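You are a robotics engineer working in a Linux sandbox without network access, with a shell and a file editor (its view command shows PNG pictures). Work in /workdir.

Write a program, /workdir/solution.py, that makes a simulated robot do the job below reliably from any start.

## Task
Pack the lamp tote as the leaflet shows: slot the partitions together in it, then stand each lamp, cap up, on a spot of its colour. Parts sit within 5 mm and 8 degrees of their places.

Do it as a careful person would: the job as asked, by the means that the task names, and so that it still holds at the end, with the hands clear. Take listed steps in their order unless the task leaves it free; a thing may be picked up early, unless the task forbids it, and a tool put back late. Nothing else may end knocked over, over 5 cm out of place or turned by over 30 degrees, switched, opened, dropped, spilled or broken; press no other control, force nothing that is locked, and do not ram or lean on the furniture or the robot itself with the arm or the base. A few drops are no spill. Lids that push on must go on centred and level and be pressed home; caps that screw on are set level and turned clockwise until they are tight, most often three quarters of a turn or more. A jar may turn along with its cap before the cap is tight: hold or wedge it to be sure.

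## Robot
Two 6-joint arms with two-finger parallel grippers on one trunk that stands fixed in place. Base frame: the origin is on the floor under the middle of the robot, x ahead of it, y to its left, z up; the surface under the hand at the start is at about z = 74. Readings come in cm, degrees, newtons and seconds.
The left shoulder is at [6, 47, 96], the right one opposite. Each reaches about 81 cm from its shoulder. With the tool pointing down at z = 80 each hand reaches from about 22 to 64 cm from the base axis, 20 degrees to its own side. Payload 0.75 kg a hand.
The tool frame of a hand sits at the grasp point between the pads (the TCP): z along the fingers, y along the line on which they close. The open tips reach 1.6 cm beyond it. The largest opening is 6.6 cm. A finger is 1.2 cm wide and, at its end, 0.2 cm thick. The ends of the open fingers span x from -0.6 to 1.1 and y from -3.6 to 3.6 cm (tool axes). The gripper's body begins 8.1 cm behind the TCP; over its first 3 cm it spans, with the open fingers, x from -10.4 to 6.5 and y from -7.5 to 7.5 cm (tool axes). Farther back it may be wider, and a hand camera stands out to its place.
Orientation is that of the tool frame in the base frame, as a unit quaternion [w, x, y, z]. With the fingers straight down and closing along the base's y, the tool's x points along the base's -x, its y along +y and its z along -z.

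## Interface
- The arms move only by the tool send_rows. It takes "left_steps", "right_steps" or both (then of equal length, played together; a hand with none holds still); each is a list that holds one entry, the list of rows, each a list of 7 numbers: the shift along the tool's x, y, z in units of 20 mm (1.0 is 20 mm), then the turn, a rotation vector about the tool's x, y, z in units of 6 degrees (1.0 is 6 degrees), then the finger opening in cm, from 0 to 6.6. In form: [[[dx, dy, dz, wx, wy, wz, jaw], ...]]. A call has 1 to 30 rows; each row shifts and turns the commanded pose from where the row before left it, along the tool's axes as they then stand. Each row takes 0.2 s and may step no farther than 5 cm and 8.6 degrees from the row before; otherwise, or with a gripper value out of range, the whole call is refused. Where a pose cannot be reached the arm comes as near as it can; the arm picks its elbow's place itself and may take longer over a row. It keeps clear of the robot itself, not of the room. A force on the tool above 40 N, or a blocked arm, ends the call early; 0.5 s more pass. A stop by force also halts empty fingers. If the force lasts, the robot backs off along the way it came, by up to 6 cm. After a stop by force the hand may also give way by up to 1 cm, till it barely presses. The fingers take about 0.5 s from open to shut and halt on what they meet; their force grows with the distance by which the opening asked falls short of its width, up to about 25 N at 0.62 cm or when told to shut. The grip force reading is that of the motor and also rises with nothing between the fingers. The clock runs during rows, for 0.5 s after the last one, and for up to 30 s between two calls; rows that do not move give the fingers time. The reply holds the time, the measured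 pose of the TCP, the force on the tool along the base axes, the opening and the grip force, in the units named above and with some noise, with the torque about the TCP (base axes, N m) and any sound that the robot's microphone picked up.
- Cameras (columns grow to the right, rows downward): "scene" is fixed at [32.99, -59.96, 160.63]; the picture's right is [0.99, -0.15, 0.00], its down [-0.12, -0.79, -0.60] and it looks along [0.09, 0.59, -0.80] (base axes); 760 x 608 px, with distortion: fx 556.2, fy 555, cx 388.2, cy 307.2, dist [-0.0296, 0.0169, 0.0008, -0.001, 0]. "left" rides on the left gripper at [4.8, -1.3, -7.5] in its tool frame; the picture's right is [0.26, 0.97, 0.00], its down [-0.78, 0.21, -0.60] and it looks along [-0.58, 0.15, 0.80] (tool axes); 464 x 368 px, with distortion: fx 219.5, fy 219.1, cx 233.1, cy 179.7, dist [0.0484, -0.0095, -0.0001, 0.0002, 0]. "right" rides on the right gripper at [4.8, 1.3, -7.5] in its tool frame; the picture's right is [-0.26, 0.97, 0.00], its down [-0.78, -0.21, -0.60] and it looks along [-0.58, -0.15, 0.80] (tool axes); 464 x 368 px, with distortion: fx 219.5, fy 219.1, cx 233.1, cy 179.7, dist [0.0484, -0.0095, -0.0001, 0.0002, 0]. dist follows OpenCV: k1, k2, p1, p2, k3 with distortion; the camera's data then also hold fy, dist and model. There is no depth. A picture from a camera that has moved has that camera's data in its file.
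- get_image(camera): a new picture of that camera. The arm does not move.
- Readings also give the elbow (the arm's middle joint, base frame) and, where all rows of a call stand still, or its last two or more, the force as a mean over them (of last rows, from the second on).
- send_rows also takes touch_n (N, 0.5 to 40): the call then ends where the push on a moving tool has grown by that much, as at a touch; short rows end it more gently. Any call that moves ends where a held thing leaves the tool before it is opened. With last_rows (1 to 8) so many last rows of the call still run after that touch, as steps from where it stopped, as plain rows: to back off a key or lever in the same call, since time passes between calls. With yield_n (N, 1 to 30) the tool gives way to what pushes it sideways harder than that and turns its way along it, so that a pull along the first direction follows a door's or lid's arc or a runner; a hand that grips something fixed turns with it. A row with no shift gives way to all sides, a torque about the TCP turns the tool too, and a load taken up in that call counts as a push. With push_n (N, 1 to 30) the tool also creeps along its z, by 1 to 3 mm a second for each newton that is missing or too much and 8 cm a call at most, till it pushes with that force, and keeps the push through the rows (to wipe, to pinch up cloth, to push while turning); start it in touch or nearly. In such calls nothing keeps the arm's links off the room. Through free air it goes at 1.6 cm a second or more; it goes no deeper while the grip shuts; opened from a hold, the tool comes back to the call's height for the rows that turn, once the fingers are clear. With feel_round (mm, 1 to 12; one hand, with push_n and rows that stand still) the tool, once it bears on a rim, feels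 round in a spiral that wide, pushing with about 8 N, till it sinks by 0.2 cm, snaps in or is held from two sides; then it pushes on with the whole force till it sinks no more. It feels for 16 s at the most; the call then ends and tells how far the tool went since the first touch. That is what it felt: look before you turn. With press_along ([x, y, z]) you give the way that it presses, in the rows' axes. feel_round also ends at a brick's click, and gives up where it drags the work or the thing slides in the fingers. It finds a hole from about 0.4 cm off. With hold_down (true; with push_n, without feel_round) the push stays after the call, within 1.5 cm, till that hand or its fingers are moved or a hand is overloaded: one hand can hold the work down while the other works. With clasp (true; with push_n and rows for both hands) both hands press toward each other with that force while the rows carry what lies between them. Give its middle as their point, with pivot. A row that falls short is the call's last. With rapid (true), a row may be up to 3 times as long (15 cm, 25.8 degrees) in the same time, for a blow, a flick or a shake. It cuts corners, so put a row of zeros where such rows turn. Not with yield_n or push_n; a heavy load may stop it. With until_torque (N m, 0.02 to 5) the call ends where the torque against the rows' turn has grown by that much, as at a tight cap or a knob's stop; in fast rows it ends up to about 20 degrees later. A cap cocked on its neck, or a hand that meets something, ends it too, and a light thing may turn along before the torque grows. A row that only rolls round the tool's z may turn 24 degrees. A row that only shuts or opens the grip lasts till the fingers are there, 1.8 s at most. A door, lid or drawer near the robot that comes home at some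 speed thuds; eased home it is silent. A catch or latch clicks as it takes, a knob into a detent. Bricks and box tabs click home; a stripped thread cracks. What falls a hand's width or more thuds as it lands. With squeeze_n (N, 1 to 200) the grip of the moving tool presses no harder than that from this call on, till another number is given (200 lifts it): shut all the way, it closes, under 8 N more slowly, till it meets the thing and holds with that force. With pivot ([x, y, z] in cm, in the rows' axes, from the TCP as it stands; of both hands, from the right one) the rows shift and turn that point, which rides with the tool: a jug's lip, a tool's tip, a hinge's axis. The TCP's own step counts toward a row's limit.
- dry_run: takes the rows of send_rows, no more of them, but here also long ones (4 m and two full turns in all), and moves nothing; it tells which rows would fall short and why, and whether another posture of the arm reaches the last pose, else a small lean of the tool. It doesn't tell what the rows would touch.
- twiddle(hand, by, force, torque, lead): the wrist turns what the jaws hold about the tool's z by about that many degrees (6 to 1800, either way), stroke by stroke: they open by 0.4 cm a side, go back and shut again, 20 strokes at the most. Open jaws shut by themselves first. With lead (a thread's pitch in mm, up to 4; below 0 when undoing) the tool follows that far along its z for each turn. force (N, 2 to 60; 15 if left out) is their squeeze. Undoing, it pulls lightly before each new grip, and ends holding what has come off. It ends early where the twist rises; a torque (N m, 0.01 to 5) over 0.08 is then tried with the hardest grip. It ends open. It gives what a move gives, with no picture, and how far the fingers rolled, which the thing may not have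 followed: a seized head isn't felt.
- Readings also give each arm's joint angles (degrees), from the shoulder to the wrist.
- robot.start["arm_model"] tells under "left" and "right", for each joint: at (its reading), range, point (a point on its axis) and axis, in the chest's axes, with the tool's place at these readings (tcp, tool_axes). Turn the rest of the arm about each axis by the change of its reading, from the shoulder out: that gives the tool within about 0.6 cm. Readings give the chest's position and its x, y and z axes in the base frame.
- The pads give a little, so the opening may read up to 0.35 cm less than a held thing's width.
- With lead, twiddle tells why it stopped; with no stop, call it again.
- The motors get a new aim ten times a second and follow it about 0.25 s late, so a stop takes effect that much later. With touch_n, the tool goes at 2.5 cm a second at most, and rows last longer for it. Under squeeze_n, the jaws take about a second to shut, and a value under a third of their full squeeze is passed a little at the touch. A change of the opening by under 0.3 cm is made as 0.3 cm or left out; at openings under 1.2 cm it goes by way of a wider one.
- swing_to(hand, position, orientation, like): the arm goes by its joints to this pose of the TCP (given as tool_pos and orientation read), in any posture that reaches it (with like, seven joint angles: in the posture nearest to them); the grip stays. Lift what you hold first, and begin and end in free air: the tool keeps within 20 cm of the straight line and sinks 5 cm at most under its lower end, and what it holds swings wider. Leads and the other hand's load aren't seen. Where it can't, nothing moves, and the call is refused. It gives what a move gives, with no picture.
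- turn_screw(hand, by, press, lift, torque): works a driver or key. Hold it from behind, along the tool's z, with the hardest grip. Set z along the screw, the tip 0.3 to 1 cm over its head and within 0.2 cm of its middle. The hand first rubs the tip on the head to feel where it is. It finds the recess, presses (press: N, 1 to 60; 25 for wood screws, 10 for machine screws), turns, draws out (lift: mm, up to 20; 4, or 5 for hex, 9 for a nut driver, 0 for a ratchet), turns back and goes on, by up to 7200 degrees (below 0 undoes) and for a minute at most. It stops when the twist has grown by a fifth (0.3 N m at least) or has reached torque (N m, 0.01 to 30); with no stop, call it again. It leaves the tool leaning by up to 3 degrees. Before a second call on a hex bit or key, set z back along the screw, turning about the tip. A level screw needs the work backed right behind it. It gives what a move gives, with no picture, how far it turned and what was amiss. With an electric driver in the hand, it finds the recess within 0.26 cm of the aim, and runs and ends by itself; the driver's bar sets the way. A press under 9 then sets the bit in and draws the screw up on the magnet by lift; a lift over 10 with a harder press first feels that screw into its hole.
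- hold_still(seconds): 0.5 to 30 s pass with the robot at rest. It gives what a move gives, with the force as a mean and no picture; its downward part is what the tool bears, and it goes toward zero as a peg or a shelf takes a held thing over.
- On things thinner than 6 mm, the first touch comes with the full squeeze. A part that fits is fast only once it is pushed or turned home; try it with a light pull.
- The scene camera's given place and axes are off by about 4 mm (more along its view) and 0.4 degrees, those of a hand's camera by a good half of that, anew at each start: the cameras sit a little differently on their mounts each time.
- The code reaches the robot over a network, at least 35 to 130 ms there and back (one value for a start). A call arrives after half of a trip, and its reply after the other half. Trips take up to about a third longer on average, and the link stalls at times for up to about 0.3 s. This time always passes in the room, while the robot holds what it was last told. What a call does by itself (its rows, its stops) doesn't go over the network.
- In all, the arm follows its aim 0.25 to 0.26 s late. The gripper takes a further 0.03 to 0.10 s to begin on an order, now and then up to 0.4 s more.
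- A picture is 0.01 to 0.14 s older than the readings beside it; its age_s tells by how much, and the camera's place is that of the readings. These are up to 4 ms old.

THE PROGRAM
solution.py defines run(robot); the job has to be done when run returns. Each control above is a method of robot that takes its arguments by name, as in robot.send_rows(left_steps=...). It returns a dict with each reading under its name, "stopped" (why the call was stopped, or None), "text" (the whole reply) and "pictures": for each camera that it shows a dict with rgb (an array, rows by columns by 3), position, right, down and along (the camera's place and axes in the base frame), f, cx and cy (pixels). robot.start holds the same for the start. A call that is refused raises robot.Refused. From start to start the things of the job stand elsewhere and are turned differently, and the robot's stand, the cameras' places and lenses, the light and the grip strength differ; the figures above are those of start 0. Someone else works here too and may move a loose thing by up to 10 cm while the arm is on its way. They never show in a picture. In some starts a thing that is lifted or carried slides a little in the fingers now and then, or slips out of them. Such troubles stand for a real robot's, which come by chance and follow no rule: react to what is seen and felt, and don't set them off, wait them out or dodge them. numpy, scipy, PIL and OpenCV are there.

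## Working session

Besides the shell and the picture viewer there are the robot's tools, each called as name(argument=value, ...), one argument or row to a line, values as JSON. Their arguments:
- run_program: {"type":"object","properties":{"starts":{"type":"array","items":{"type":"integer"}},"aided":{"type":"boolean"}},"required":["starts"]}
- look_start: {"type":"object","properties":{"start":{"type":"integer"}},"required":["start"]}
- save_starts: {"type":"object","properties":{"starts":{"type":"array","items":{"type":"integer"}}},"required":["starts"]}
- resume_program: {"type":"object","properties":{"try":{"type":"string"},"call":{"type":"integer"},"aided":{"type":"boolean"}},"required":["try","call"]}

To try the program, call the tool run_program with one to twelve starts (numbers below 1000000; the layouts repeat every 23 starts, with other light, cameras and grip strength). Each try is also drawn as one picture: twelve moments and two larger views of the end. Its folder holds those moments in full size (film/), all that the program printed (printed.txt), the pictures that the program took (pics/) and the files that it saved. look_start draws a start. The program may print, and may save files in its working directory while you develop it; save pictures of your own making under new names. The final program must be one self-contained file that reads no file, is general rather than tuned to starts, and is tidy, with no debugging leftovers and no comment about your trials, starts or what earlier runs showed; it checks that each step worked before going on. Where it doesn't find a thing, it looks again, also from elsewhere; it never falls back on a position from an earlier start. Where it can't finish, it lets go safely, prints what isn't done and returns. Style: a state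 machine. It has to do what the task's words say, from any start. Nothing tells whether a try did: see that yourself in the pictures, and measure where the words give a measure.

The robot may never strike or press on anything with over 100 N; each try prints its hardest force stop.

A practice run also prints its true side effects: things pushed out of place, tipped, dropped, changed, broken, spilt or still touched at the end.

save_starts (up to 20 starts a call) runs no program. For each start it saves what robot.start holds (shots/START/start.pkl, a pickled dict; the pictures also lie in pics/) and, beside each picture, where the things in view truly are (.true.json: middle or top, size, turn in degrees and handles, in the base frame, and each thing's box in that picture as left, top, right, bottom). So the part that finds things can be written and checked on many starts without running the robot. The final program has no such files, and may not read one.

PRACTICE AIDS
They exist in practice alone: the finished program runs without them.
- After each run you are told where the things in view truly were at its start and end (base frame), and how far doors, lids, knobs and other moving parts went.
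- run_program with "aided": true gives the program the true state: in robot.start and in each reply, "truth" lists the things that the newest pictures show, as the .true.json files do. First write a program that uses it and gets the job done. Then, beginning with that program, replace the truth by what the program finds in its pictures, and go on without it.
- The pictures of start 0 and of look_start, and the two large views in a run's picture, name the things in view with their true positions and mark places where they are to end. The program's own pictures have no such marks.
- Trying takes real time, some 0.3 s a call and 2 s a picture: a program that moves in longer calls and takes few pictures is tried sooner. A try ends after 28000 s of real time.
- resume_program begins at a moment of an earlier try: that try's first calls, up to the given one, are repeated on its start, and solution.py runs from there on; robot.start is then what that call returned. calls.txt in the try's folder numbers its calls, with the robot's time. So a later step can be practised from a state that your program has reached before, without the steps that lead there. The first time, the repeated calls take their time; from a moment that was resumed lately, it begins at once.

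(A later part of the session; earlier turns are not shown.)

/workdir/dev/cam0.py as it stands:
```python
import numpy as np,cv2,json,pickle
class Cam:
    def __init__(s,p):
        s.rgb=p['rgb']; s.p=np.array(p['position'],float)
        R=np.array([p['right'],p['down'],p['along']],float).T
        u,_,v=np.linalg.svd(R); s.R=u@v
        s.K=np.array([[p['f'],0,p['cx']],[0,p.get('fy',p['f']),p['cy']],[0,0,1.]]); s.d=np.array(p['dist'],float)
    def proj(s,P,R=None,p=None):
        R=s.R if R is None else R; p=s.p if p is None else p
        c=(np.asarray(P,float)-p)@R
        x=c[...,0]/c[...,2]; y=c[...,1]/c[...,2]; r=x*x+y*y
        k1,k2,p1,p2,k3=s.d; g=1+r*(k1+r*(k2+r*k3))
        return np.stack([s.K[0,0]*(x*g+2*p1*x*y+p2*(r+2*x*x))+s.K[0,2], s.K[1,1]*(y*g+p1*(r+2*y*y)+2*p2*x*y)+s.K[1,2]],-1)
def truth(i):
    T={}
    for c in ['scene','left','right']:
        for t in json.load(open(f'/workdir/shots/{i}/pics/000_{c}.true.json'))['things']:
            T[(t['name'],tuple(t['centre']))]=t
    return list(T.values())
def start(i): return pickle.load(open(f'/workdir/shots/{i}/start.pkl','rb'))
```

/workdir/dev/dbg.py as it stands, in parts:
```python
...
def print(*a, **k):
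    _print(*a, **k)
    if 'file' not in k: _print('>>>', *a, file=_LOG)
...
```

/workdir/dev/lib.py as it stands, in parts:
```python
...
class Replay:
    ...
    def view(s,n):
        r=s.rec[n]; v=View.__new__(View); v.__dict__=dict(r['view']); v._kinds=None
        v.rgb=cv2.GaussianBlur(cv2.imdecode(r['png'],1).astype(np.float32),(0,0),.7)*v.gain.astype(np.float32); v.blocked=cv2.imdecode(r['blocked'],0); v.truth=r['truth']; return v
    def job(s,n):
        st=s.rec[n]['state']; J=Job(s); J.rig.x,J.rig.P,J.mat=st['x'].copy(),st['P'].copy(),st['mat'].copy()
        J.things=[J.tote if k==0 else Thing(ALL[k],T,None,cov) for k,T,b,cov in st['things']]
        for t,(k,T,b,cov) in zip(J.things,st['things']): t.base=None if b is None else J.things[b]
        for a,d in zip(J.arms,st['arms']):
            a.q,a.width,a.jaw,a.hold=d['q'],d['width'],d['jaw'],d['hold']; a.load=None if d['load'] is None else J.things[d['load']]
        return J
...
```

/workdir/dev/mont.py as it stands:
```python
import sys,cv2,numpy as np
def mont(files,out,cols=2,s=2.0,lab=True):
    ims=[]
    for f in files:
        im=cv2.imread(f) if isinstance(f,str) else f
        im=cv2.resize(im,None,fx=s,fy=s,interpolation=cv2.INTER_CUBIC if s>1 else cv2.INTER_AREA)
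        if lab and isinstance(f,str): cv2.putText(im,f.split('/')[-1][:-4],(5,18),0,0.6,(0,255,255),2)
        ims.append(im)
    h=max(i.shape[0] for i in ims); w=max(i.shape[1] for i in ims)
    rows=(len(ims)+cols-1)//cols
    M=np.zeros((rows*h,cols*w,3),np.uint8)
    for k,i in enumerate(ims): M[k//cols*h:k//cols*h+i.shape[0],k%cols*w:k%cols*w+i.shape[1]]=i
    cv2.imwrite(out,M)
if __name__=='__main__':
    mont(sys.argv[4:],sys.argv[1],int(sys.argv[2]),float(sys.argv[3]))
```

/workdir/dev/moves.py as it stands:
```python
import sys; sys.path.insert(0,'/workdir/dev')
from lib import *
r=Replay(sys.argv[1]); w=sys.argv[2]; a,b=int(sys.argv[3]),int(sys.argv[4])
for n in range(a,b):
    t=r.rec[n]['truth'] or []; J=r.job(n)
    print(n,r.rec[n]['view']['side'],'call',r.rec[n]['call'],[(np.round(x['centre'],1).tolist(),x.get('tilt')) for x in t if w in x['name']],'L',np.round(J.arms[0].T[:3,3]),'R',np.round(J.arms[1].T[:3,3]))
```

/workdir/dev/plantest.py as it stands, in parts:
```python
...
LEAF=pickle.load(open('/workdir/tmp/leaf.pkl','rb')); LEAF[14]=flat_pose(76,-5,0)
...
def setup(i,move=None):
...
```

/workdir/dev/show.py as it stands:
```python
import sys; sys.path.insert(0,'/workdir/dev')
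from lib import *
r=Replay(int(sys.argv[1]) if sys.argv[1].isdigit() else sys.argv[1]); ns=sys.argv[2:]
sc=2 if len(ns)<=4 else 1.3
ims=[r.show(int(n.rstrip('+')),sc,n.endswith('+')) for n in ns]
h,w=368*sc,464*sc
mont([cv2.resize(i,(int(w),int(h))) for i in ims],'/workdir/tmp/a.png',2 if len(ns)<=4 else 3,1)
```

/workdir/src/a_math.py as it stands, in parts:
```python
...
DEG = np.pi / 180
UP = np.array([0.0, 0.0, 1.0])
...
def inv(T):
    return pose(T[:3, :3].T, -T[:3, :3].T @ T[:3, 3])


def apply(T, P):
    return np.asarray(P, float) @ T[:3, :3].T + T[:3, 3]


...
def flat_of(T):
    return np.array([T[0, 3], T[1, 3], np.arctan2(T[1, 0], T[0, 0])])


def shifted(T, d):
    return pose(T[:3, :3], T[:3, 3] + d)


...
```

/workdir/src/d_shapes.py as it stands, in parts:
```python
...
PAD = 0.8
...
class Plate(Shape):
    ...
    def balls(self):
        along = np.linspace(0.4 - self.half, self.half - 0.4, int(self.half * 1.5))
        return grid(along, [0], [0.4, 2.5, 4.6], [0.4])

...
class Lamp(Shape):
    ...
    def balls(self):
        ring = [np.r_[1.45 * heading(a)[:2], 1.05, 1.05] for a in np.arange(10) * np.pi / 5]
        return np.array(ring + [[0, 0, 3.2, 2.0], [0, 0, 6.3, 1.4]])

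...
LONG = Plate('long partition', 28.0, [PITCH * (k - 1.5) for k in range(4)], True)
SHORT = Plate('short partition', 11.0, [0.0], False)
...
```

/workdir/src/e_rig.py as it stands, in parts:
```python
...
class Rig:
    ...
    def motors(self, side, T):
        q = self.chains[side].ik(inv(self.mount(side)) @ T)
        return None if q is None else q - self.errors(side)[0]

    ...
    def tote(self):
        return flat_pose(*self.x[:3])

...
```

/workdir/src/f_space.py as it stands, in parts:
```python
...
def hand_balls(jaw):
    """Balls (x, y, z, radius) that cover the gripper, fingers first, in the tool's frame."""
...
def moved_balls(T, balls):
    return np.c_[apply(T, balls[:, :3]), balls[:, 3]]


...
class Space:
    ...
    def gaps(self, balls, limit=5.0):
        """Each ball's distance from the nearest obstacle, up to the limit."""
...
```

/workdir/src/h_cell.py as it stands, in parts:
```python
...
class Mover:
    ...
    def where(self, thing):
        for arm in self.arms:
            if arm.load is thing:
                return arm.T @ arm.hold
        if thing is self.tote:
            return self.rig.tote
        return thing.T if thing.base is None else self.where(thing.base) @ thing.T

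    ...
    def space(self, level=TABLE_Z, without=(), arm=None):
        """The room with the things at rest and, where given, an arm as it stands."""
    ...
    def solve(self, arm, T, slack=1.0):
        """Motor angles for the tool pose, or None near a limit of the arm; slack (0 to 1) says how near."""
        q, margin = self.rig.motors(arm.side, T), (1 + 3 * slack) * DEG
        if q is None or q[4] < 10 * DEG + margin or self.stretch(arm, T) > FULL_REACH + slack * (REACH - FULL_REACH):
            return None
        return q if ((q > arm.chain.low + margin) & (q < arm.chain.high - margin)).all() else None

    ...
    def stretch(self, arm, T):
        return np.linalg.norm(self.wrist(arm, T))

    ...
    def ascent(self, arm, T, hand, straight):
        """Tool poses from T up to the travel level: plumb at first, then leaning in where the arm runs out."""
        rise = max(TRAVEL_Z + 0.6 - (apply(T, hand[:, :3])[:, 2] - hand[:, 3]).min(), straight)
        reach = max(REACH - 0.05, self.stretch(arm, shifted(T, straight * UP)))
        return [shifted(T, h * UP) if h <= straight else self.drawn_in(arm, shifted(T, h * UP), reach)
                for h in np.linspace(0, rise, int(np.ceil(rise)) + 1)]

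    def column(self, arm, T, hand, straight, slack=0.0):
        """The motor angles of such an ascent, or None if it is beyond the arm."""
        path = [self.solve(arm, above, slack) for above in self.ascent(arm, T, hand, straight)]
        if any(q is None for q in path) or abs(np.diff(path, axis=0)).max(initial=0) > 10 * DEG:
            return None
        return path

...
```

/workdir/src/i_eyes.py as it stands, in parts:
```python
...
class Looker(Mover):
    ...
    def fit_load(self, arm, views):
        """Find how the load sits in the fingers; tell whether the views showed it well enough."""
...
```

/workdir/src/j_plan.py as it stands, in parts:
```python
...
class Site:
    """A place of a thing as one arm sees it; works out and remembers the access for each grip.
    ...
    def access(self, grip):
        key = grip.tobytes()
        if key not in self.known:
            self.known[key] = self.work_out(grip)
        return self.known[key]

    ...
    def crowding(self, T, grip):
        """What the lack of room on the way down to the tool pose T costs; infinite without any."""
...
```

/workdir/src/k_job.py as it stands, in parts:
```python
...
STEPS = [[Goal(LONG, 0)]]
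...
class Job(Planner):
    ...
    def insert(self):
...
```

```bash
cd /workdir && cat > tmp/t.py <<'E'
import sys; sys.path.insert(0,'/workdir/dev')
from lib import *
r=Replay('013_start6'); J=r.job(41); arm=J.arms[0]
J.fit_load(arm,[r.view(40),r.view(41)])
G=inv(arm.hold); print(apply(G,PAD*UP),np.degrees(np.arccos(-G[2,2])),G[:3,:3])
goal=STEPS[1][1]; place=J.rig.tote@goal.T; print(place[:3,3])
S=Site(J,arm,arm.load,place,J.tote,.15)
for turn in S.turns:
    T=place@turn@G; q=J.rig.motors('left',T); print('q',None if q is None else q/DEG,J.stretch(arm,T),J.solve(arm,T,.15) is not None)
    hand=hand_balls(2.2); g=S.space.gaps(moved_balls(T,hand)); print(g[:28].min(),g[28:].min(),hand[g.argmin()],S.crowding(T,G))
    load=moved_balls(inv(G),SHORT.balls())
    for A in J.ascent(arm,T,np.vstack([hand,load]),5.7): print('  ',J.stretch(arm,A).round(2),J.solve(arm,A,.15) is not None,J.rig.motors('left',A)/DEG)
S=Site(J,arm,arm.load,place,J.tote,1)
print([(np.round(apply(g,PAD*UP),1).tolist(),round(np.degrees(np.arccos(-g[2,2]))),round(c+S.access(g).cost,2)) for g,c in SHORT.grips if S.access(g)])
print(arm.chain.low/DEG,arm.chain.high/DEG)
E
python tmp/t.py
```

```text
[1.21  0.021 3.851] 39.855920447919324 [[-0.768  0.002 -0.641]
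 [ 0.004  1.    -0.002]
 [ 0.641 -0.005 -0.768]]
[49.141 10.68  74.4  ]
q None 67.69449221476312 False
-0.060118135872720774 1.8445813436199419 [ 0.476 -1.338  1.3    0.25 ] infTraceback (most recent call last):
  File "/workdir/tmp/t.py", line 12, in <module>
    for A in J.ascent(arm,T,np.vstack([hand,load]),5.7): print('  ',J.stretch(arm,A).round(2),J.solve(arm,A,.15) is not None,J.rig.motors('left',A)/DEG)
                                                                                                                             ~~~~~~~~~~~~~~~~~~~~~~^~~~
TypeError: unsupported operand type(s) for /: 'NoneType' and 'float'
```

```bash
cd /workdir && sed -i '/for A in J.ascent/d' tmp/t.py && python tmp/t.py; grep -n "FETCH\|INSERT" runs/013_start6/log.txt
```

```text
[1.21  0.021 3.851] 39.855920447919324 [[-0.768  0.002 -0.641]
 [ 0.004  1.    -0.002]
 [ 0.641 -0.005 -0.768]]
[49.141 10.68  74.4  ]
q None 67.69449221476312 False
-0.060118135872720774 1.8445813436199419 [ 0.476 -1.338  1.3    0.25 ] inf
q [ 51.449  41.532  91.018 -55.216  36.788 -77.306] 46.659716139961084 True
0.13650047499242923 1.8445813436199396 [-1.75   1.935 -3.3    0.835] 1.6665199889786466
[([1.8, 0.0, 3.5], 0, np.float64(0.76)), ([2.4, 0.0, 3.5], 0, np.float64(0.31)), ([-2.4, 0.0, 3.5], 0, np.float64(0.09)), ([3.0, 0.0, 3.5], 0, np.float64(0.41)), ([-3.0, 0.0, 3.5], 0, np.float64(0.11)), ([3.6, 0.0, 3.5], 0, np.float64(1.26)), ([-3.6, 0.0, 3.5], 0, np.float64(0.14)), ([1.8, 0.0, 3.5], 10, np.float64(1.89)), ([-1.8, 0.0, 3.5], 10, np.float64(0.72)), ([2.4, 0.0, 3.5], 10, np.float64(0.48)), ([-2.4, 0.0, 3.5], 10, np.float64(0.19)), ([-4.2, 0.0, 3.5], 0, np.float64(1.56)), ([3.0, 0.0, 3.5], 10, np.float64(0.21)), ([-3.0, 0.0, 3.5], 10, np.float64(0.21)), ([3.6, 0.0, 3.5], 10, np.float64(0.26)),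 ([-3.6, 0.0, 3.5], 10, np.float64(0.76)), ([4.2, 0.0, 3.5], 10, np.float64(1.75)), ([-1.8, 0.0, 3.5], 0, np.float64(1.06)), ([-1.2, 0.0, 3.5], 20, np.float64(1.7)), ([2.4, 0.0, 3.5], 0, np.float64(0.39)), ([-2.4, 0.0, 3.5], 0, np.float64(0.61)), ([-1.8, 0.0, 3.5], 20, np.float64(0.45)), ([3.0, 0.0, 3.5], 0, np.float64(0.41)), ([-3.0, 0.0, 3.5], 0, np.float64(0.71)), ([-2.4, 0.0, 3.5], 20, np.float64(0.47)), ([3.0, 0.0, 3.5], 20, np.float64(0.94)), ([-3.0, 0.0, 3.5], 20, np.float64(0.88)), ([3.6, 0.0, 3.5], 0, np.float64(0.44)), ([-3.6, 0.0, 3.5], 0, np.float64(1.56)), ([-1.2, 0.0, 3.5], 10, np.float64(1.93)), ([-1.8, 0.0, 3.5], 10, np.float64(0.73)), ([3.6, 0.0, 3.5], 20, np.float64(0.49)), ([-3.6, 0.0, 3.5], 20, np.float64(1.89)), ([2.4, 0.0, 3.5], 10, np.float64(1.6)), ([-2.4, 0.0, 3.5], 10, np.float64(0.75)), ([4.2, 0.0, 3.5], 0, np.float64(1.86)), ([3.0, 0.0, 3.5], 10, np.float64(0.56)), ([-3.0, 0.0, 3.5], 10, np.float64(1.03)), ([4.2, 0.0, 3.5], 20, np.float64(1.12)), ([3.6, 0.0, 3.5], 10, np.float64(0.56)), ([4.2, 0.0, 3.5], 10, np.float64(0.99)), ([1.8, 0.0, 4.0], 0, np.float64(0.89)), ([-1.8, 0.0, 4.0], 0, np.float64(1.53)), ([2.4, 0.0, 4.0], 0, np.float64(0.82)), ([-2.4, 0.0, 4.0], 0, np.float64(0.59)), ([3.0, 0.0, 4.0], 0, np.float64(0.91)), ([-3.0, 0.0, 4.0], 0, np.float64(0.61)), ([3.6, 0.0, 4.0], 0, np.float64(1.1)), ([-3.6, 0.0, 4.0], 0, np.float64(0.64)), ([1.8, 0.0, 4.0], 10, np.float64(2.1)), ([-1.8, 0.0, 4.0], 10, np.float64(0.67)), ([2.4, 0.0, 4.0], 10, np.float64(0.75)), ([-2.4, 0.0, 4.0], 10, np.float64(0.69)), ([-4.2, 0.0, 4.0], 0, np.float64(1.49)), ([-1.2, 0.0, 3.5], 20, np.float64(2.05)), ([3.0, 0.0, 4.0], 10, np.float64(0.71)), ([-3.0, 0.0, 4.0], 10, np.float64(0.71)), ([-1.8, 0.0, 3.5], 20, np.float64(0.93)), ([-2.4, 0.0, 3.5], 20, np.float64(1.57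)), ([3.6, 0.0, 4.0], 10, np.float64(0.76)), ([-3.6, 0.0, 4.0], 10, np.float64(0.85)), ([4.2, 0.0, 4.0], 10, np.float64(1.95)), ([3.6, 0.0, 3.5], 20, np.float64(1.18)), ([-1.2, 0.0, 3.5], 30, np.float64(2.32)), ([4.2, 0.0, 3.5], 20, np.float64(1.52)), ([-1.8, 0.0, 3.5], 30, np.float64(0.95)), ([-2.4, 0.0, 3.5], 30, np.float64(1.39)), ([1.8, 0.0, 4.0], 0, np.float64(1.83)), ([-1.8, 0.0, 4.0], 0, np.float64(1.19)), ([3.6, 0.0, 3.5], 30, np.float64(1.31)), ([-1.2, 0.0, 4.0], 20, np.float64(2.22)), ([2.4, 0.0, 4.0], 0, np.float64(0.89)), ([-2.4, 0.0, 4.0], 0, np.float64(1.12)), ([-1.8, 0.0, 4.0], 20, np.float64(0.95)), ([4.2, 0.0, 3.5], 30, np.float64(1.7)), ([3.0, 0.0, 4.0], 0, np.float64(0.91)), ([-3.0, 0.0, 4.0], 0, np.float64(1.21)), ([2.4, 0.0, 4.0], 20, np.float64(1.92)), ([-2.4, 0.0, 4.0], 20, np.float64(0.97)), ([3.0, 0.0, 4.0], 20, np.float64(0.97)), ([-3.0, 0.0, 4.0], 20, np.float64(1.0)), ([3.6, 0.0, 4.0], 0, np.float64(0.94)), ([-3.6, 0.0, 4.0], 0, np.float64(1.4)), ([-1.2, 0.0, 4.0], 10, np.float64(2.27)), ([-1.8, 0.0, 4.0], 10, np.float64(1.24)), ([3.6, 0.0, 4.0], 20, np.float64(0.99)), ([-3.6, 0.0, 4.0], 20, np.float64(2.09)), ([2.4, 0.0, 4.0], 10, np.float64(1.52)), ([-2.4, 0.0, 4.0], 10, np.float64(1.25)), ([4.2, 0.0, 4.0], 0, np.float64(1.79)), ([3.0, 0.0, 4.0], 10, np.float64(1.06)), ([-3.0, 0.0, 4.0], 10, np.float64(1.27)), ([4.2, 0.0, 4.0], 20, np.float64(1.62)), ([3.6, 0.0, 4.0], 10, np.float64(1.06)), ([-3.6, 0.0, 4.0], 10, np.float64(2.51)), ([4.2, 0.0, 4.0], 10, np.float64(1.44)), ([-1.2, 0.0, 3.5], 30, np.float64(2.56)), ([-1.8, 0.0, 3.5], 30, np.float64(2.29)), ([-1.2, 0.0, 4.0], 20, np.float64(2.52)), ([-1.8, 0.0, 4.0], 20, np.float64(1.43)), ([4.2, 0.0, 3.5], 30, np.float64(2.8)), ([-2.4, 0.0, 4.0], 20, np.float64(1.45)), ([3.0, 0.0, 4.0], 20, np.float64(2.29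)), ([-3.0, 0.0, 4.0], 20, np.float64(2.01)), ([3.6, 0.0, 4.0], 20, np.float64(1.53)), ([-1.2, 0.0, 4.0], 30, np.float64(2.79)), ([4.2, 0.0, 4.0], 20, np.float64(2.02)), ([-1.8, 0.0, 4.0], 30, np.float64(1.45)), ([-2.4, 0.0, 4.0], 30, np.float64(1.47)), ([3.0, 0.0, 4.0], 30, np.float64(2.37)), ([-3.0, 0.0, 4.0], 30, np.float64(2.16)), ([-1.2, 0.0, 3.5], 40, np.float64(3.59)), ([3.6, 0.0, 4.0], 30, np.float64(1.47)), ([-1.8, 0.0, 3.5], 40, np.float64(3.27)), ([4.2, 0.0, 4.0], 30, np.float64(2.2)), ([-1.2, 0.0, 4.0], 30, np.float64(3.03)), ([-1.8, 0.0, 4.0], 30, np.float64(1.8)), ([-2.4, 0.0, 4.0], 30, np.float64(3.05)), ([3.6, 0.0, 4.0], 30, np.float64(3.26)), ([4.2, 0.0, 4.0], 30, np.float64(2.51)), ([-1.2, 0.0, 4.0], 40, np.float64(3.6)), ([-1.8, 0.0, 4.0], 40, np.float64(2.17)), ([-2.4, 0.0, 4.0], 40, np.float64(3.27)), ([3.6, 0.0, 4.0], 40, np.float64(3.7)), ([4.2, 0.0, 4.0], 40, np.float64(3.4)), ([-1.2, 0.0, 4.0], 40, np.float64(3.69)), ([-1.2, 0.0, 4.0], 50, np.float64(5.86))]
[-175. -104.    2. -175. -105. -175.] [175.  70. 178. 175. 126. 175.]
32:FETCH t=134 call=54 cpu=11 long partition [61.96 11.32 74.8 ] left x -5.4 z 3.5 tilt 20 flip 0 lean 5 cost 0.96 goal [0. 0.]
42:INSERT t=152 call=68 cpu=12 left x -5.2 z 3.7 tilt 20 flip 0 lean 0 cost 0.12
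66:FETCH t=176 call=90 cpu=19 short partition [ 57.59 -23.52  74.8 ] right x -4.2 z 3.5 tilt 20 flip 0 lean 0 cost 0.06 goal [-2.85  0.  ]
```

```bash
cd /workdir && cat > tmp/t.py <<'E'
import sys; sys.path.insert(0,'/workdir/dev')
from plantest import *
for i in range(23):
    J=setup(i); th=[t for t in J.things if t.shape is LONG][0]; P=J.where(th)
    res={}
    for slack in (1,.3,0):
      best=None
      for arm in J.arms:
        for g,c in LONG.grips:
            for turn in LONG.TURNS:
                for a,lean in zip((0,5,-5,10,-10,15,-15),LONG.LEANS):
                    if best is not None and abs(a)>=best[0]: break
                    T=P@turn@lean@g
                    if J.solve(arm,T,slack) is not None and J.solve(arm,shifted(T,3*UP),slack) is not None: best=(abs(a),arm.side[0],np.round(apply(g,PAD*UP),1)[[0,2]].tolist(),round(np.degrees(np.arccos(-g[2,2]))))
      res[slack]=best
      if best and best[0]==0: break
    if len(res)>1: print(i,'long',flat_of(P)/[1,1,DEG],'tote',flat_of(J.rig.tote)/[1,1,DEG],'leaf',flat_of(LEAF[i])/[1,1,DEG],res)
E
OMP_NUM_THREADS=1 python tmp/t.py
```

```text
20 long [ 65.4  -8.1 -89. ] tote [ 47.8 -13.5 -91. ] leaf [ 77.163 -16.997  13.969] {1: (10, 'r', [-12.6, 3.5], 30), 0.3: (10, 'r', [-12.6, 3.5], 20), 0: (10, 'r', [-11.4, 3.5], 20)}
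```

View /workdir/runs/013_start9/film.png

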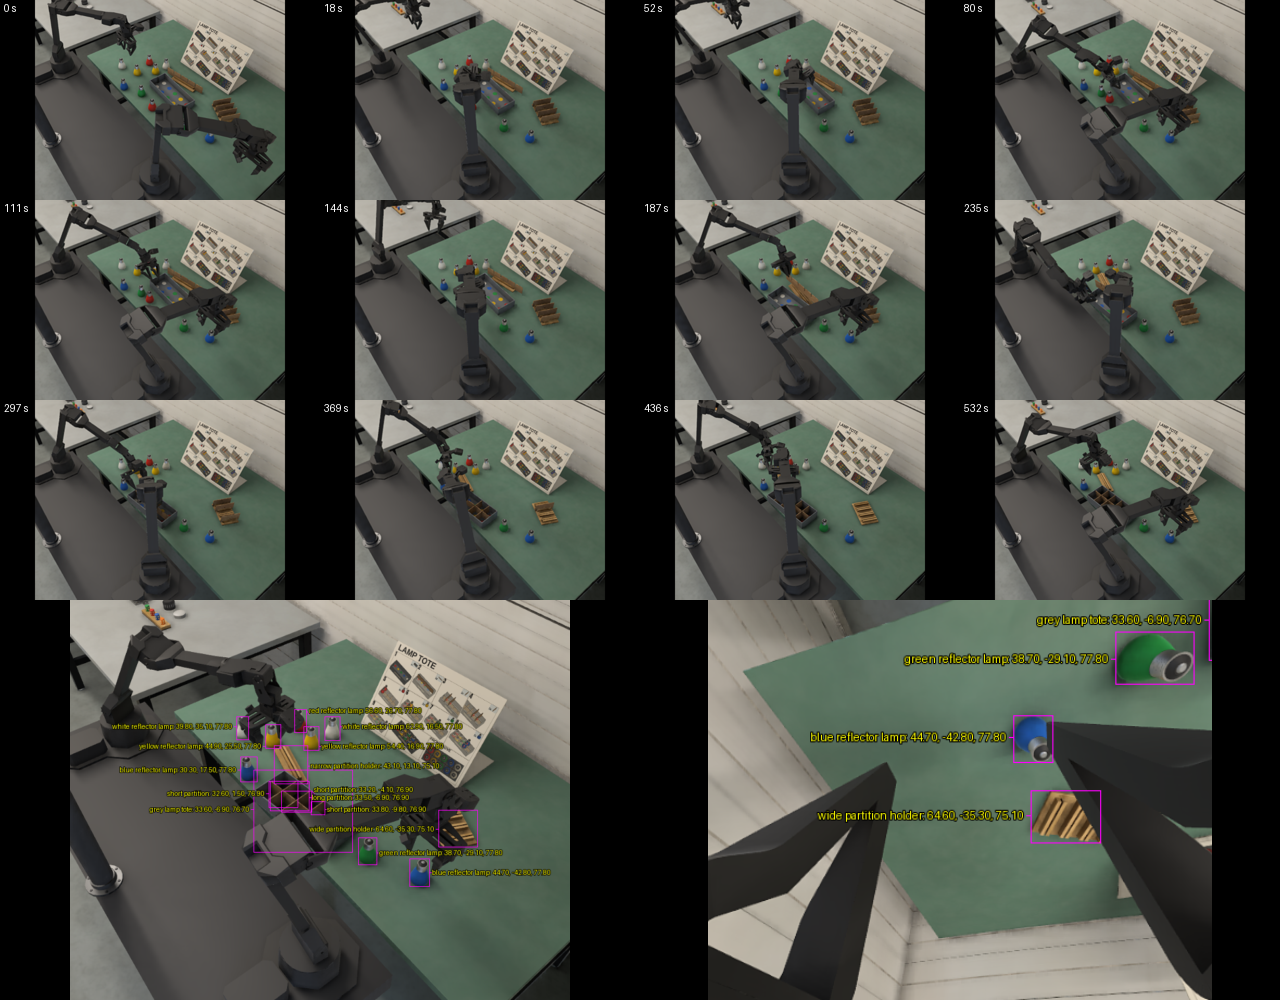

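```bash
cd /workdir && cat > tmp/t.py <<'E'
import sys; sys.path.insert(0,'/workdir/dev')
from plantest import *
for i in (1,9,6):
    J=setup(i); th=[t for t in J.things if t.shape is LONG][0]; P=J.where(th)
    print(i,'long',flat_of(P)/[1,1,DEG],'tote',flat_of(J.rig.tote)/[1,1,DEG],'leaf',flat_of(LEAF[i])/[1,1,DEG])
    for slack in (1,.3):
      for arm in J.arms:
        S=Site(J,arm,th,P,th.base,slack); Tg=Site(J,arm,th,J.rig.tote@STEPS[0][0].T,J.tote,slack)
        n=0
        for g,c in LONG.grips:
            for turn in LONG.TURNS:
                T=P@turn@g; q=J.solve(arm,T,slack)
                if q is not None and n<7:
                    n+=1
                    hand=hand_balls(2.2); load=moved_balls(inv(g),LONG.balls())
                    col=J.column(arm,T,np.vstack([hand,load]),3,slack)
                    gp=S.space.gaps(moved_balls(T,hand))
                    print('  ',slack,arm.side,np.round(apply(g,PAD*UP),1)[[0,2]],round(np.degrees(np.arccos(-g[2,2]))),'f'*int(g[1,1]<0),'str %.1f q1 %.0f'%(J.stretch(arm,T),q[1]/DEG),'col',col is not None,'gap %.2f %.2f'%(gp[:28].min(),gp[28:].min()),'crowd %.1f'%S.crowding(T,g),'put',Tg.access(g) is not None)
E
OMP_NUM_THREADS=1 python tmp/t.py; grep -h "FETCH.*long" runs/013_start{1,9,20}/log.txt
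```

```text
1 long [ 61.7   0.1 -93. ] tote [ 49.7   6.6 -87. ] leaf [72.064  1.903  5.451]
   1 right [-12.6   3.5] 40  str 58.3 q1 65 col True gap 3.36 3.80 crowd 0.0 put False
   1 right [-12.6   3.5] 40 f str 58.3 q1 65 col True gap 3.33 3.80 crowd 0.0 put False
   1 right [-12.6   4. ] 40  str 58.3 q1 65 col True gap 3.86 4.22 crowd 0.0 put False
   1 right [-12.6   3.5] 50  str 57.5 q1 65 col True gap 3.36 2.62 crowd 0.0 put False
   1 right [-12.6   4. ] 40 f str 58.3 q1 65 col True gap 3.83 4.22 crowd 0.0 put False
   1 right [-12.6   3.5] 50 f str 57.5 q1 65 col True gap 3.33 2.62 crowd 0.0 put False
   1 right [-11.4   4. ] 50  str 57.9 q1 66 col True gap 3.58 2.89 crowd 0.0 put False
   0.3 right [-11.4   3.5] 40  str 58.9 q1 67 col True gap 3.16 3.82 crowd 0.0 put False
   0.3 right [-12.6   4. ] 30  str 59.6 q1 68 col True gap 3.88 5.00 crowd 0.0 put False
   0.3 right [-12.6   3.5] 40  str 58.3 q1 65 col True gap 3.36 3.80 crowd 0.0 put False
   0.3 right [-11.4   3.5] 40 f str 58.9 q1 67 col True gap 3.17 3.82 crowd 0.0 put False
   0.3 right [-12.6   4. ] 30 f str 59.6 q1 68 col True gap 3.85 5.00 crowd 0.0 put False
   0.3 right [-12.6   3.5] 40 f str 58.3 q1 65 col True gap 3.33 3.80 crowd 0.0 put False
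   0.3 right [-11.4   4. ] 40  str 58.8 q1 66 col True gap 3.49 4.32 crowd 0.0 put False
9 long [ 62.3  -2.6 -81. ] tote [49.  -5.9 87. ] leaf [77.013 -4.382  3.014]
   1 left [-11.4   3.5] 40  str 58.2 q1 64 col True gap 0.88 -0.30 crowd inf put False
   1 left [-12.6   4. ] 30  str 59.2 q1 66 col True gap 0.97 0.94 crowd 1.1 put False
   1 left [-12.6   3.5] 40  str 57.5 q1 62 col True gap -0.13 -0.54 crowd inf put False
   1 left [-11.4   3.5] 40 f str 58.2 q1 64 col True gap 0.19 -1.33 crowd inf put False
   1 left [-12.6   4. ] 30 f str 59.2 q1 66 col True gap 0.11 0.94 crowd inf put False
   1 left [-12.6   3.5] 40 f str 57.5 q1 62 col True gap -0.68 -2.22 crowd inf put False
   1 left [-11.4   4. ] 40  str 58.2 q1 64 col True gap 0.99 0.13 crowd inf put False
   0.3 left [-12.6   3.5] 30  str 59.2 q1 66 col True gap 0.67 0.46 crowd 1.6 put False
   0.3 left [-10.2   3.5] 40  str 58.9 q1 67 col True gap 1.99 0.03 crowd inf put True
   0.3 left [-12.6   3.5] 30 f str 59.2 q1 66 col True gap -0.21 0.46 crowd inf put False
   0.3 left [-11.4   3.5] 40  str 58.2 q1 64 col True gap 0.88 -0.30 crowd inf put False
   0.3 left [-10.2   3.5] 40 f str 58.9 q1 67 col True gap 1.25 -0.21 crowd inf put False
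   0.3 left [-12.6   4. ] 30  str 59.2 q1 66 col True gap 0.97 0.94 crowd 1.1 put False
   0.3 left [-12.6   3.5] 40  str 57.5 q1 62 col True gap -0.13 -0.54 crowd inf put False
6 long [ 61.6  10.7 -89. ] tote [ 49.    7.5 -88. ] leaf [71.968 -7.945 14.95 ]
   1 left [-5.4  3.5] 30  str 59.0 q1 65 col True gap 1.27 3.53 crowd 0.0 put True
   1 left [-11.4   3.5] 10  str 59.4 q1 65 col True gap 3.06 3.32 crowd 0.0 put True
   1 left [-6.6  3.5] 30  str 58.6 q1 64 col True gap 1.27 3.30 crowd 0.0 put True
   1 left [-10.2   3.5] 20  str 58.5 q1 62 col True gap 2.18 2.96 crowd 0.0 put True
   1 left [-12.6   3.5] 10  str 58.9 q1 63 col True gap 2.93 3.05 crowd 0.0 put False
   1 left [-11.4   3.5] 20  str 58.1 q1 61 col True gap 2.84 2.66 crowd 0.0 put True
   1 left [-5.4  3.5] 30 f str 59.0 q1 65 col True gap 1.25 3.40 crowd 0.0 put True
   0.3 left [-6.6  3.5] 20  str 59.8 q1 68 col True gap 1.31 4.33 crowd 0.0 put True
   0.3 left [-10.2   3.5] 10  str 59.8 q1 67 col True gap 2.14 3.78 crowd 0.0 put True
   0.3 left [-4.2  3.5] 30  str 59.5 q1 67 col True gap 1.27 3.96 crowd 0.0 put True
   0.3 left [-6.6  3.5] 20 f str 59.8 q1 68 col True gap 1.29 4.77 crowd 0.0 put True
   0.3 left [-5.4  3.5] 30  str 59.0 q1 65 col True gap 1.27 3.53 crowd 0.0 put True
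   0.3 left [-11.4   3.5] 10  str 59.4 q1 65 col True gap 3.06 3.32 crowd 0.0 put True
   0.3 left [-6.6  3.5] 30  str 58.6 q1 64 col True gap 1.27 3.30 crowd 0.0 put True
FETCH t=141 call=53 cpu=9 long partition [61.81  0.49 74.8 ] right x -10.2 z 4.0 tilt 40 flip 0 lean 5 cost 1.08 goal [0. 0.]
FETCH t=148 call=57 cpu=11 long partition [63.05 -2.34 74.8 ] left x -11.4 z 4.0 tilt 30 flip 0 lean 5 cost 1.47 goal [0. 0.]
FETCH t=114 call=48 cpu=9 long partition [65.99 -7.95 74.8 ] right x -11.4 z 3.5 tilt 20 flip 0 lean 15 cost 4.55 goal [0. 0.]
```

```bash
cd /workdir && grep -n -B7 -A12 "left the tool" runs/01[23]_*/log.txt | cut -c1-260
```

```text
runs/012_start3/log.txt-355-CHOOSE t=738 call=409 cpu=40
runs/012_start3/log.txt-356-FETCH t=738 call=409 cpu=41 blue lamp [59.07 37.28 74.  ] left x 0.0 z 6.0 tilt 20 flip 0 cost 0.01 goal [ 5.7  -2.85]
runs/012_start3/log.txt-357-   v140 left tote None 0/0
runs/012_start3/log.txt-358-   v140 confirms ['blue l', 'white '] missing []
runs/012_start3/log.txt-359-   settle 0.19 -> 0.19 in 0
runs/012_start3/log.txt-360-   settle 0.13 -> 0.13 in 0
runs/012_start3/log.txt-361-   grip left (0, 14) width 2.57 force 13.1
runs/012_start3/log.txt:362:   STOPPED send_rows stopped in row 7 (left hand): the held thing left the tool; the commanded pose is now the measured one []
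runs/012_start3/log.txt:363:>>> Trouble in fetch: the left arm was stopped: stopped in row 7 (left hand): the held thing left the tool; the commanded pose is now the measured one
runs/012_start3/log.txt-364-RECOVER t=752 call=415 cpu=41
runs/012_start3/log.txt-365-   grip left (2.2,) width 2.21 force 0.0
runs/012_start3/log.txt-366-SEARCH t=757 call=420 cpu=41
runs/012_start3/log.txt-367-   v141 left tote None 12/26
runs/012_start3/log.txt-368-   v141 confirms ['white ', 'blue l'] missing []
runs/012_start3/log.txt-369-CHOOSE t=761 call=422 cpu=42
runs/012_start3/log.txt-370-FETCH t=761 call=422 cpu=43 blue lamp [58.97 37.18 74.  ] left x 0.0 z 6.0 tilt 20 flip 0 cost 0.01 goal [ 5.7  -2.85]
runs/012_start3/log.txt-371-   v142 left tote None 0/0
runs/012_start3/log.txt-372-   v142 confirms ['white ', 'blue l'] missing []
runs/012_start3/log.txt-373-   settle 0.31 -> 0.13 in 3
runs/012_start3/log.txt-374-   settle 0.15 -> 0.15 in 0
runs/012_start3/log.txt-375-   grip left (0, 14) width 2.57 force 13.5
--
runs/013_start1/log.txt-238-   v100 left tote True 104/125 [ 0.01 -0.02  0.08 -0.03  0.01 -0.  ] jumps 2 est-true [-0.02  0.19  0.  ] dyaw 0.1 tilt 0.0/0
runs/013_start1/log.txt-239-   v100 confirms ['green ', 'red la', 'blue l'] missing []
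runs/013_start1/log.txt-240-   v101 left tote True 87/93 [ 0.01 -0.01  0.11 -0.01  0.02 -0.01] jumps 2 est-true [-0.02  0.2   0.  ] dyaw 0.1 tilt 0.0/0
runs/013_start1/log.txt-241-   v101 confirms ['green ', 'red la', 'blue l'] missing []
runs/013_start1/log.txt-242-   settle 0.32 -> 0.15 in 1
runs/013_start1/log.txt-243-   settle 0.10 -> 0.10 in 0
runs/013_start1/log.txt-244-   grip left (0, 14) width 2.59 force 12.8
runs/013_start1/log.txt:245:   STOPPED send_rows stopped in row 10 (left hand): the held thing left the tool; the commanded pose is now the measured one []
runs/013_start1/log.txt:246:>>> Trouble in fetch: the left arm was stopped: stopped in row 10 (left hand): the held thing left the tool; the commanded pose is now the measured one
runs/013_start1/log.txt-247-RECOVER t=548 call=291 cpu=47
runs/013_start1/log.txt-248-   grip left (2.2,) width 2.2 force 0.0
runs/013_start1/log.txt-249-SEARCH t=554 call=296 cpu=47
runs/013_start1/log.txt-250-   v102 right tote True 179/215 [-0.01 -0.02 -0.02  0.01 -0.    0.  ] jumps 2 est-true [-0.02  0.2   0.  ] dyaw 0.1 tilt 0.0/0
runs/013_start1/log.txt-251-   v102 confirms ['green ', 'white '] missing ['red lamp']
runs/013_start1/log.txt-252-   v103 confirms ['leafle', 'yellow', 'yellow', 'green ', 'blue l', 'wide h', 'green ', 'white ', 'blue l'] missing ['red lamp']
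runs/013_start1/log.txt-253-   v104 right tote True 160/205 [-0.01  0.02  0.11 -0.05 -0.   -0.01] jumps 2 est-true [-0.02  0.2   0.  ] dyaw 0.1 tilt 0.0/0
runs/013_start1/log.txt-254-   v104 confirms ['yellow', 'yellow', 'blue l', 'green '] missing ['red lamp']
runs/013_start1/log.txt-255-   v105 left tote True 197/239 [-0.01 -0.01 -0.    0.   -0.02  0.01] jumps 2 est-true [-0.02  0.2   0.  ] dyaw 0.1 tilt 0.0/0
runs/013_start1/log.txt-256-   v105 confirms ['blue l'] missing ['red lamp']
runs/013_start1/log.txt-257-   v106 right tote True 183/198 [ 0.01 -0.   -0.13 -0.02  0.02 -0.02] jumps 2 est-true [-0.03  0.2   0.  ] dyaw 0.1 tilt 0.0/0
runs/013_start1/log.txt-258-   v106 confirms ['green ', 'blue l'] missing ['red lamp']
```

```bash
cd /workdir && python dev/moves.py 013_start1 red 99 108 | cut -c1-200; python dev/show.py 013_start1 101 102 103 104; tail -12 runs/013_start1/printed.txt | cut -c1-300; grep -n "" runs/013_start1/calls.txt | sed -n 289,297p | cut -c1-200
```

```text
99 left call 279 [([36.0, 19.4, 78.2], 0), ([30.6, -4.9, 77.8], 0)] L [35. -4. 85.] R [ 34. -50. 102.]
100 left call 285 [([36.0, 19.4, 78.2], 0), ([30.6, -4.9, 77.8], 0)] L [30. -4. 85.] R [ 34. -50. 102.]
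101 left call 287 [([36.0, 19.4, 78.2], 0), ([30.6, -4.9, 77.8], 0)] L [30. -5. 84.] R [ 34. -50. 102.]
102 right call 298 [([36.0, 19.4, 78.2], 0), ([30.4, -0.4, 78.3], 45)] L [30. -5. 89.] R [ 28. -17.  91.]
103 scene call 299 [([36.0, 19.4, 78.2], 0), ([30.4, -0.4, 78.3], 45)] L [30. -5. 89.] R [ 28. -17.  91.]
104 right call 301 [([36.0, 19.4, 78.2], 0), ([30.4, -0.4, 78.3], 45)] L [30. -5. 89.] R [ 37. -16.  91.]
105 left call 303 [([36.0, 19.4, 78.2], 0), ([30.4, -0.4, 78.3], 45)] L [31.  5. 94.] R [ 37. -16.  91.]
106 right call 306 [([36.0, 19.4, 78.2], 0), ([30.4, -0.4, 78.3], 45)] L [31.  5. 94.] R [18. -5. 95.]
107 right call 308 [([36.0, 19.4, 78.2], 0), ([30.4, -0.4, 78.3], 45)] L [31.  5. 94.] R [ 32. -19.  95.]
Trouble in fetch: the red lamp is not seen in its place
Trouble in fetch: the left arm was stopped: stopped in row 10 (left hand): the held thing left the tool; the commanded pose is now the measured one
Not done: red lamp, yellow lamp, yellow lamp, green lamp, green lamp, blue lamp, blue lamp, white lamp, white lamp
calls 339 pics 121 clock 650.2 cpu 55
289:289 542.8 s send_rows
290:290 544.6 s send_rows
291:291 548.1 s send_rows
292:292 549.0 s swing_to
293:293 550.2 s send_rows
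294:294 551.4 s send_rows
295:295 552.2 s swing_to
296:296 553.5 s send_rows
297:297 557.6 s send_rows
```

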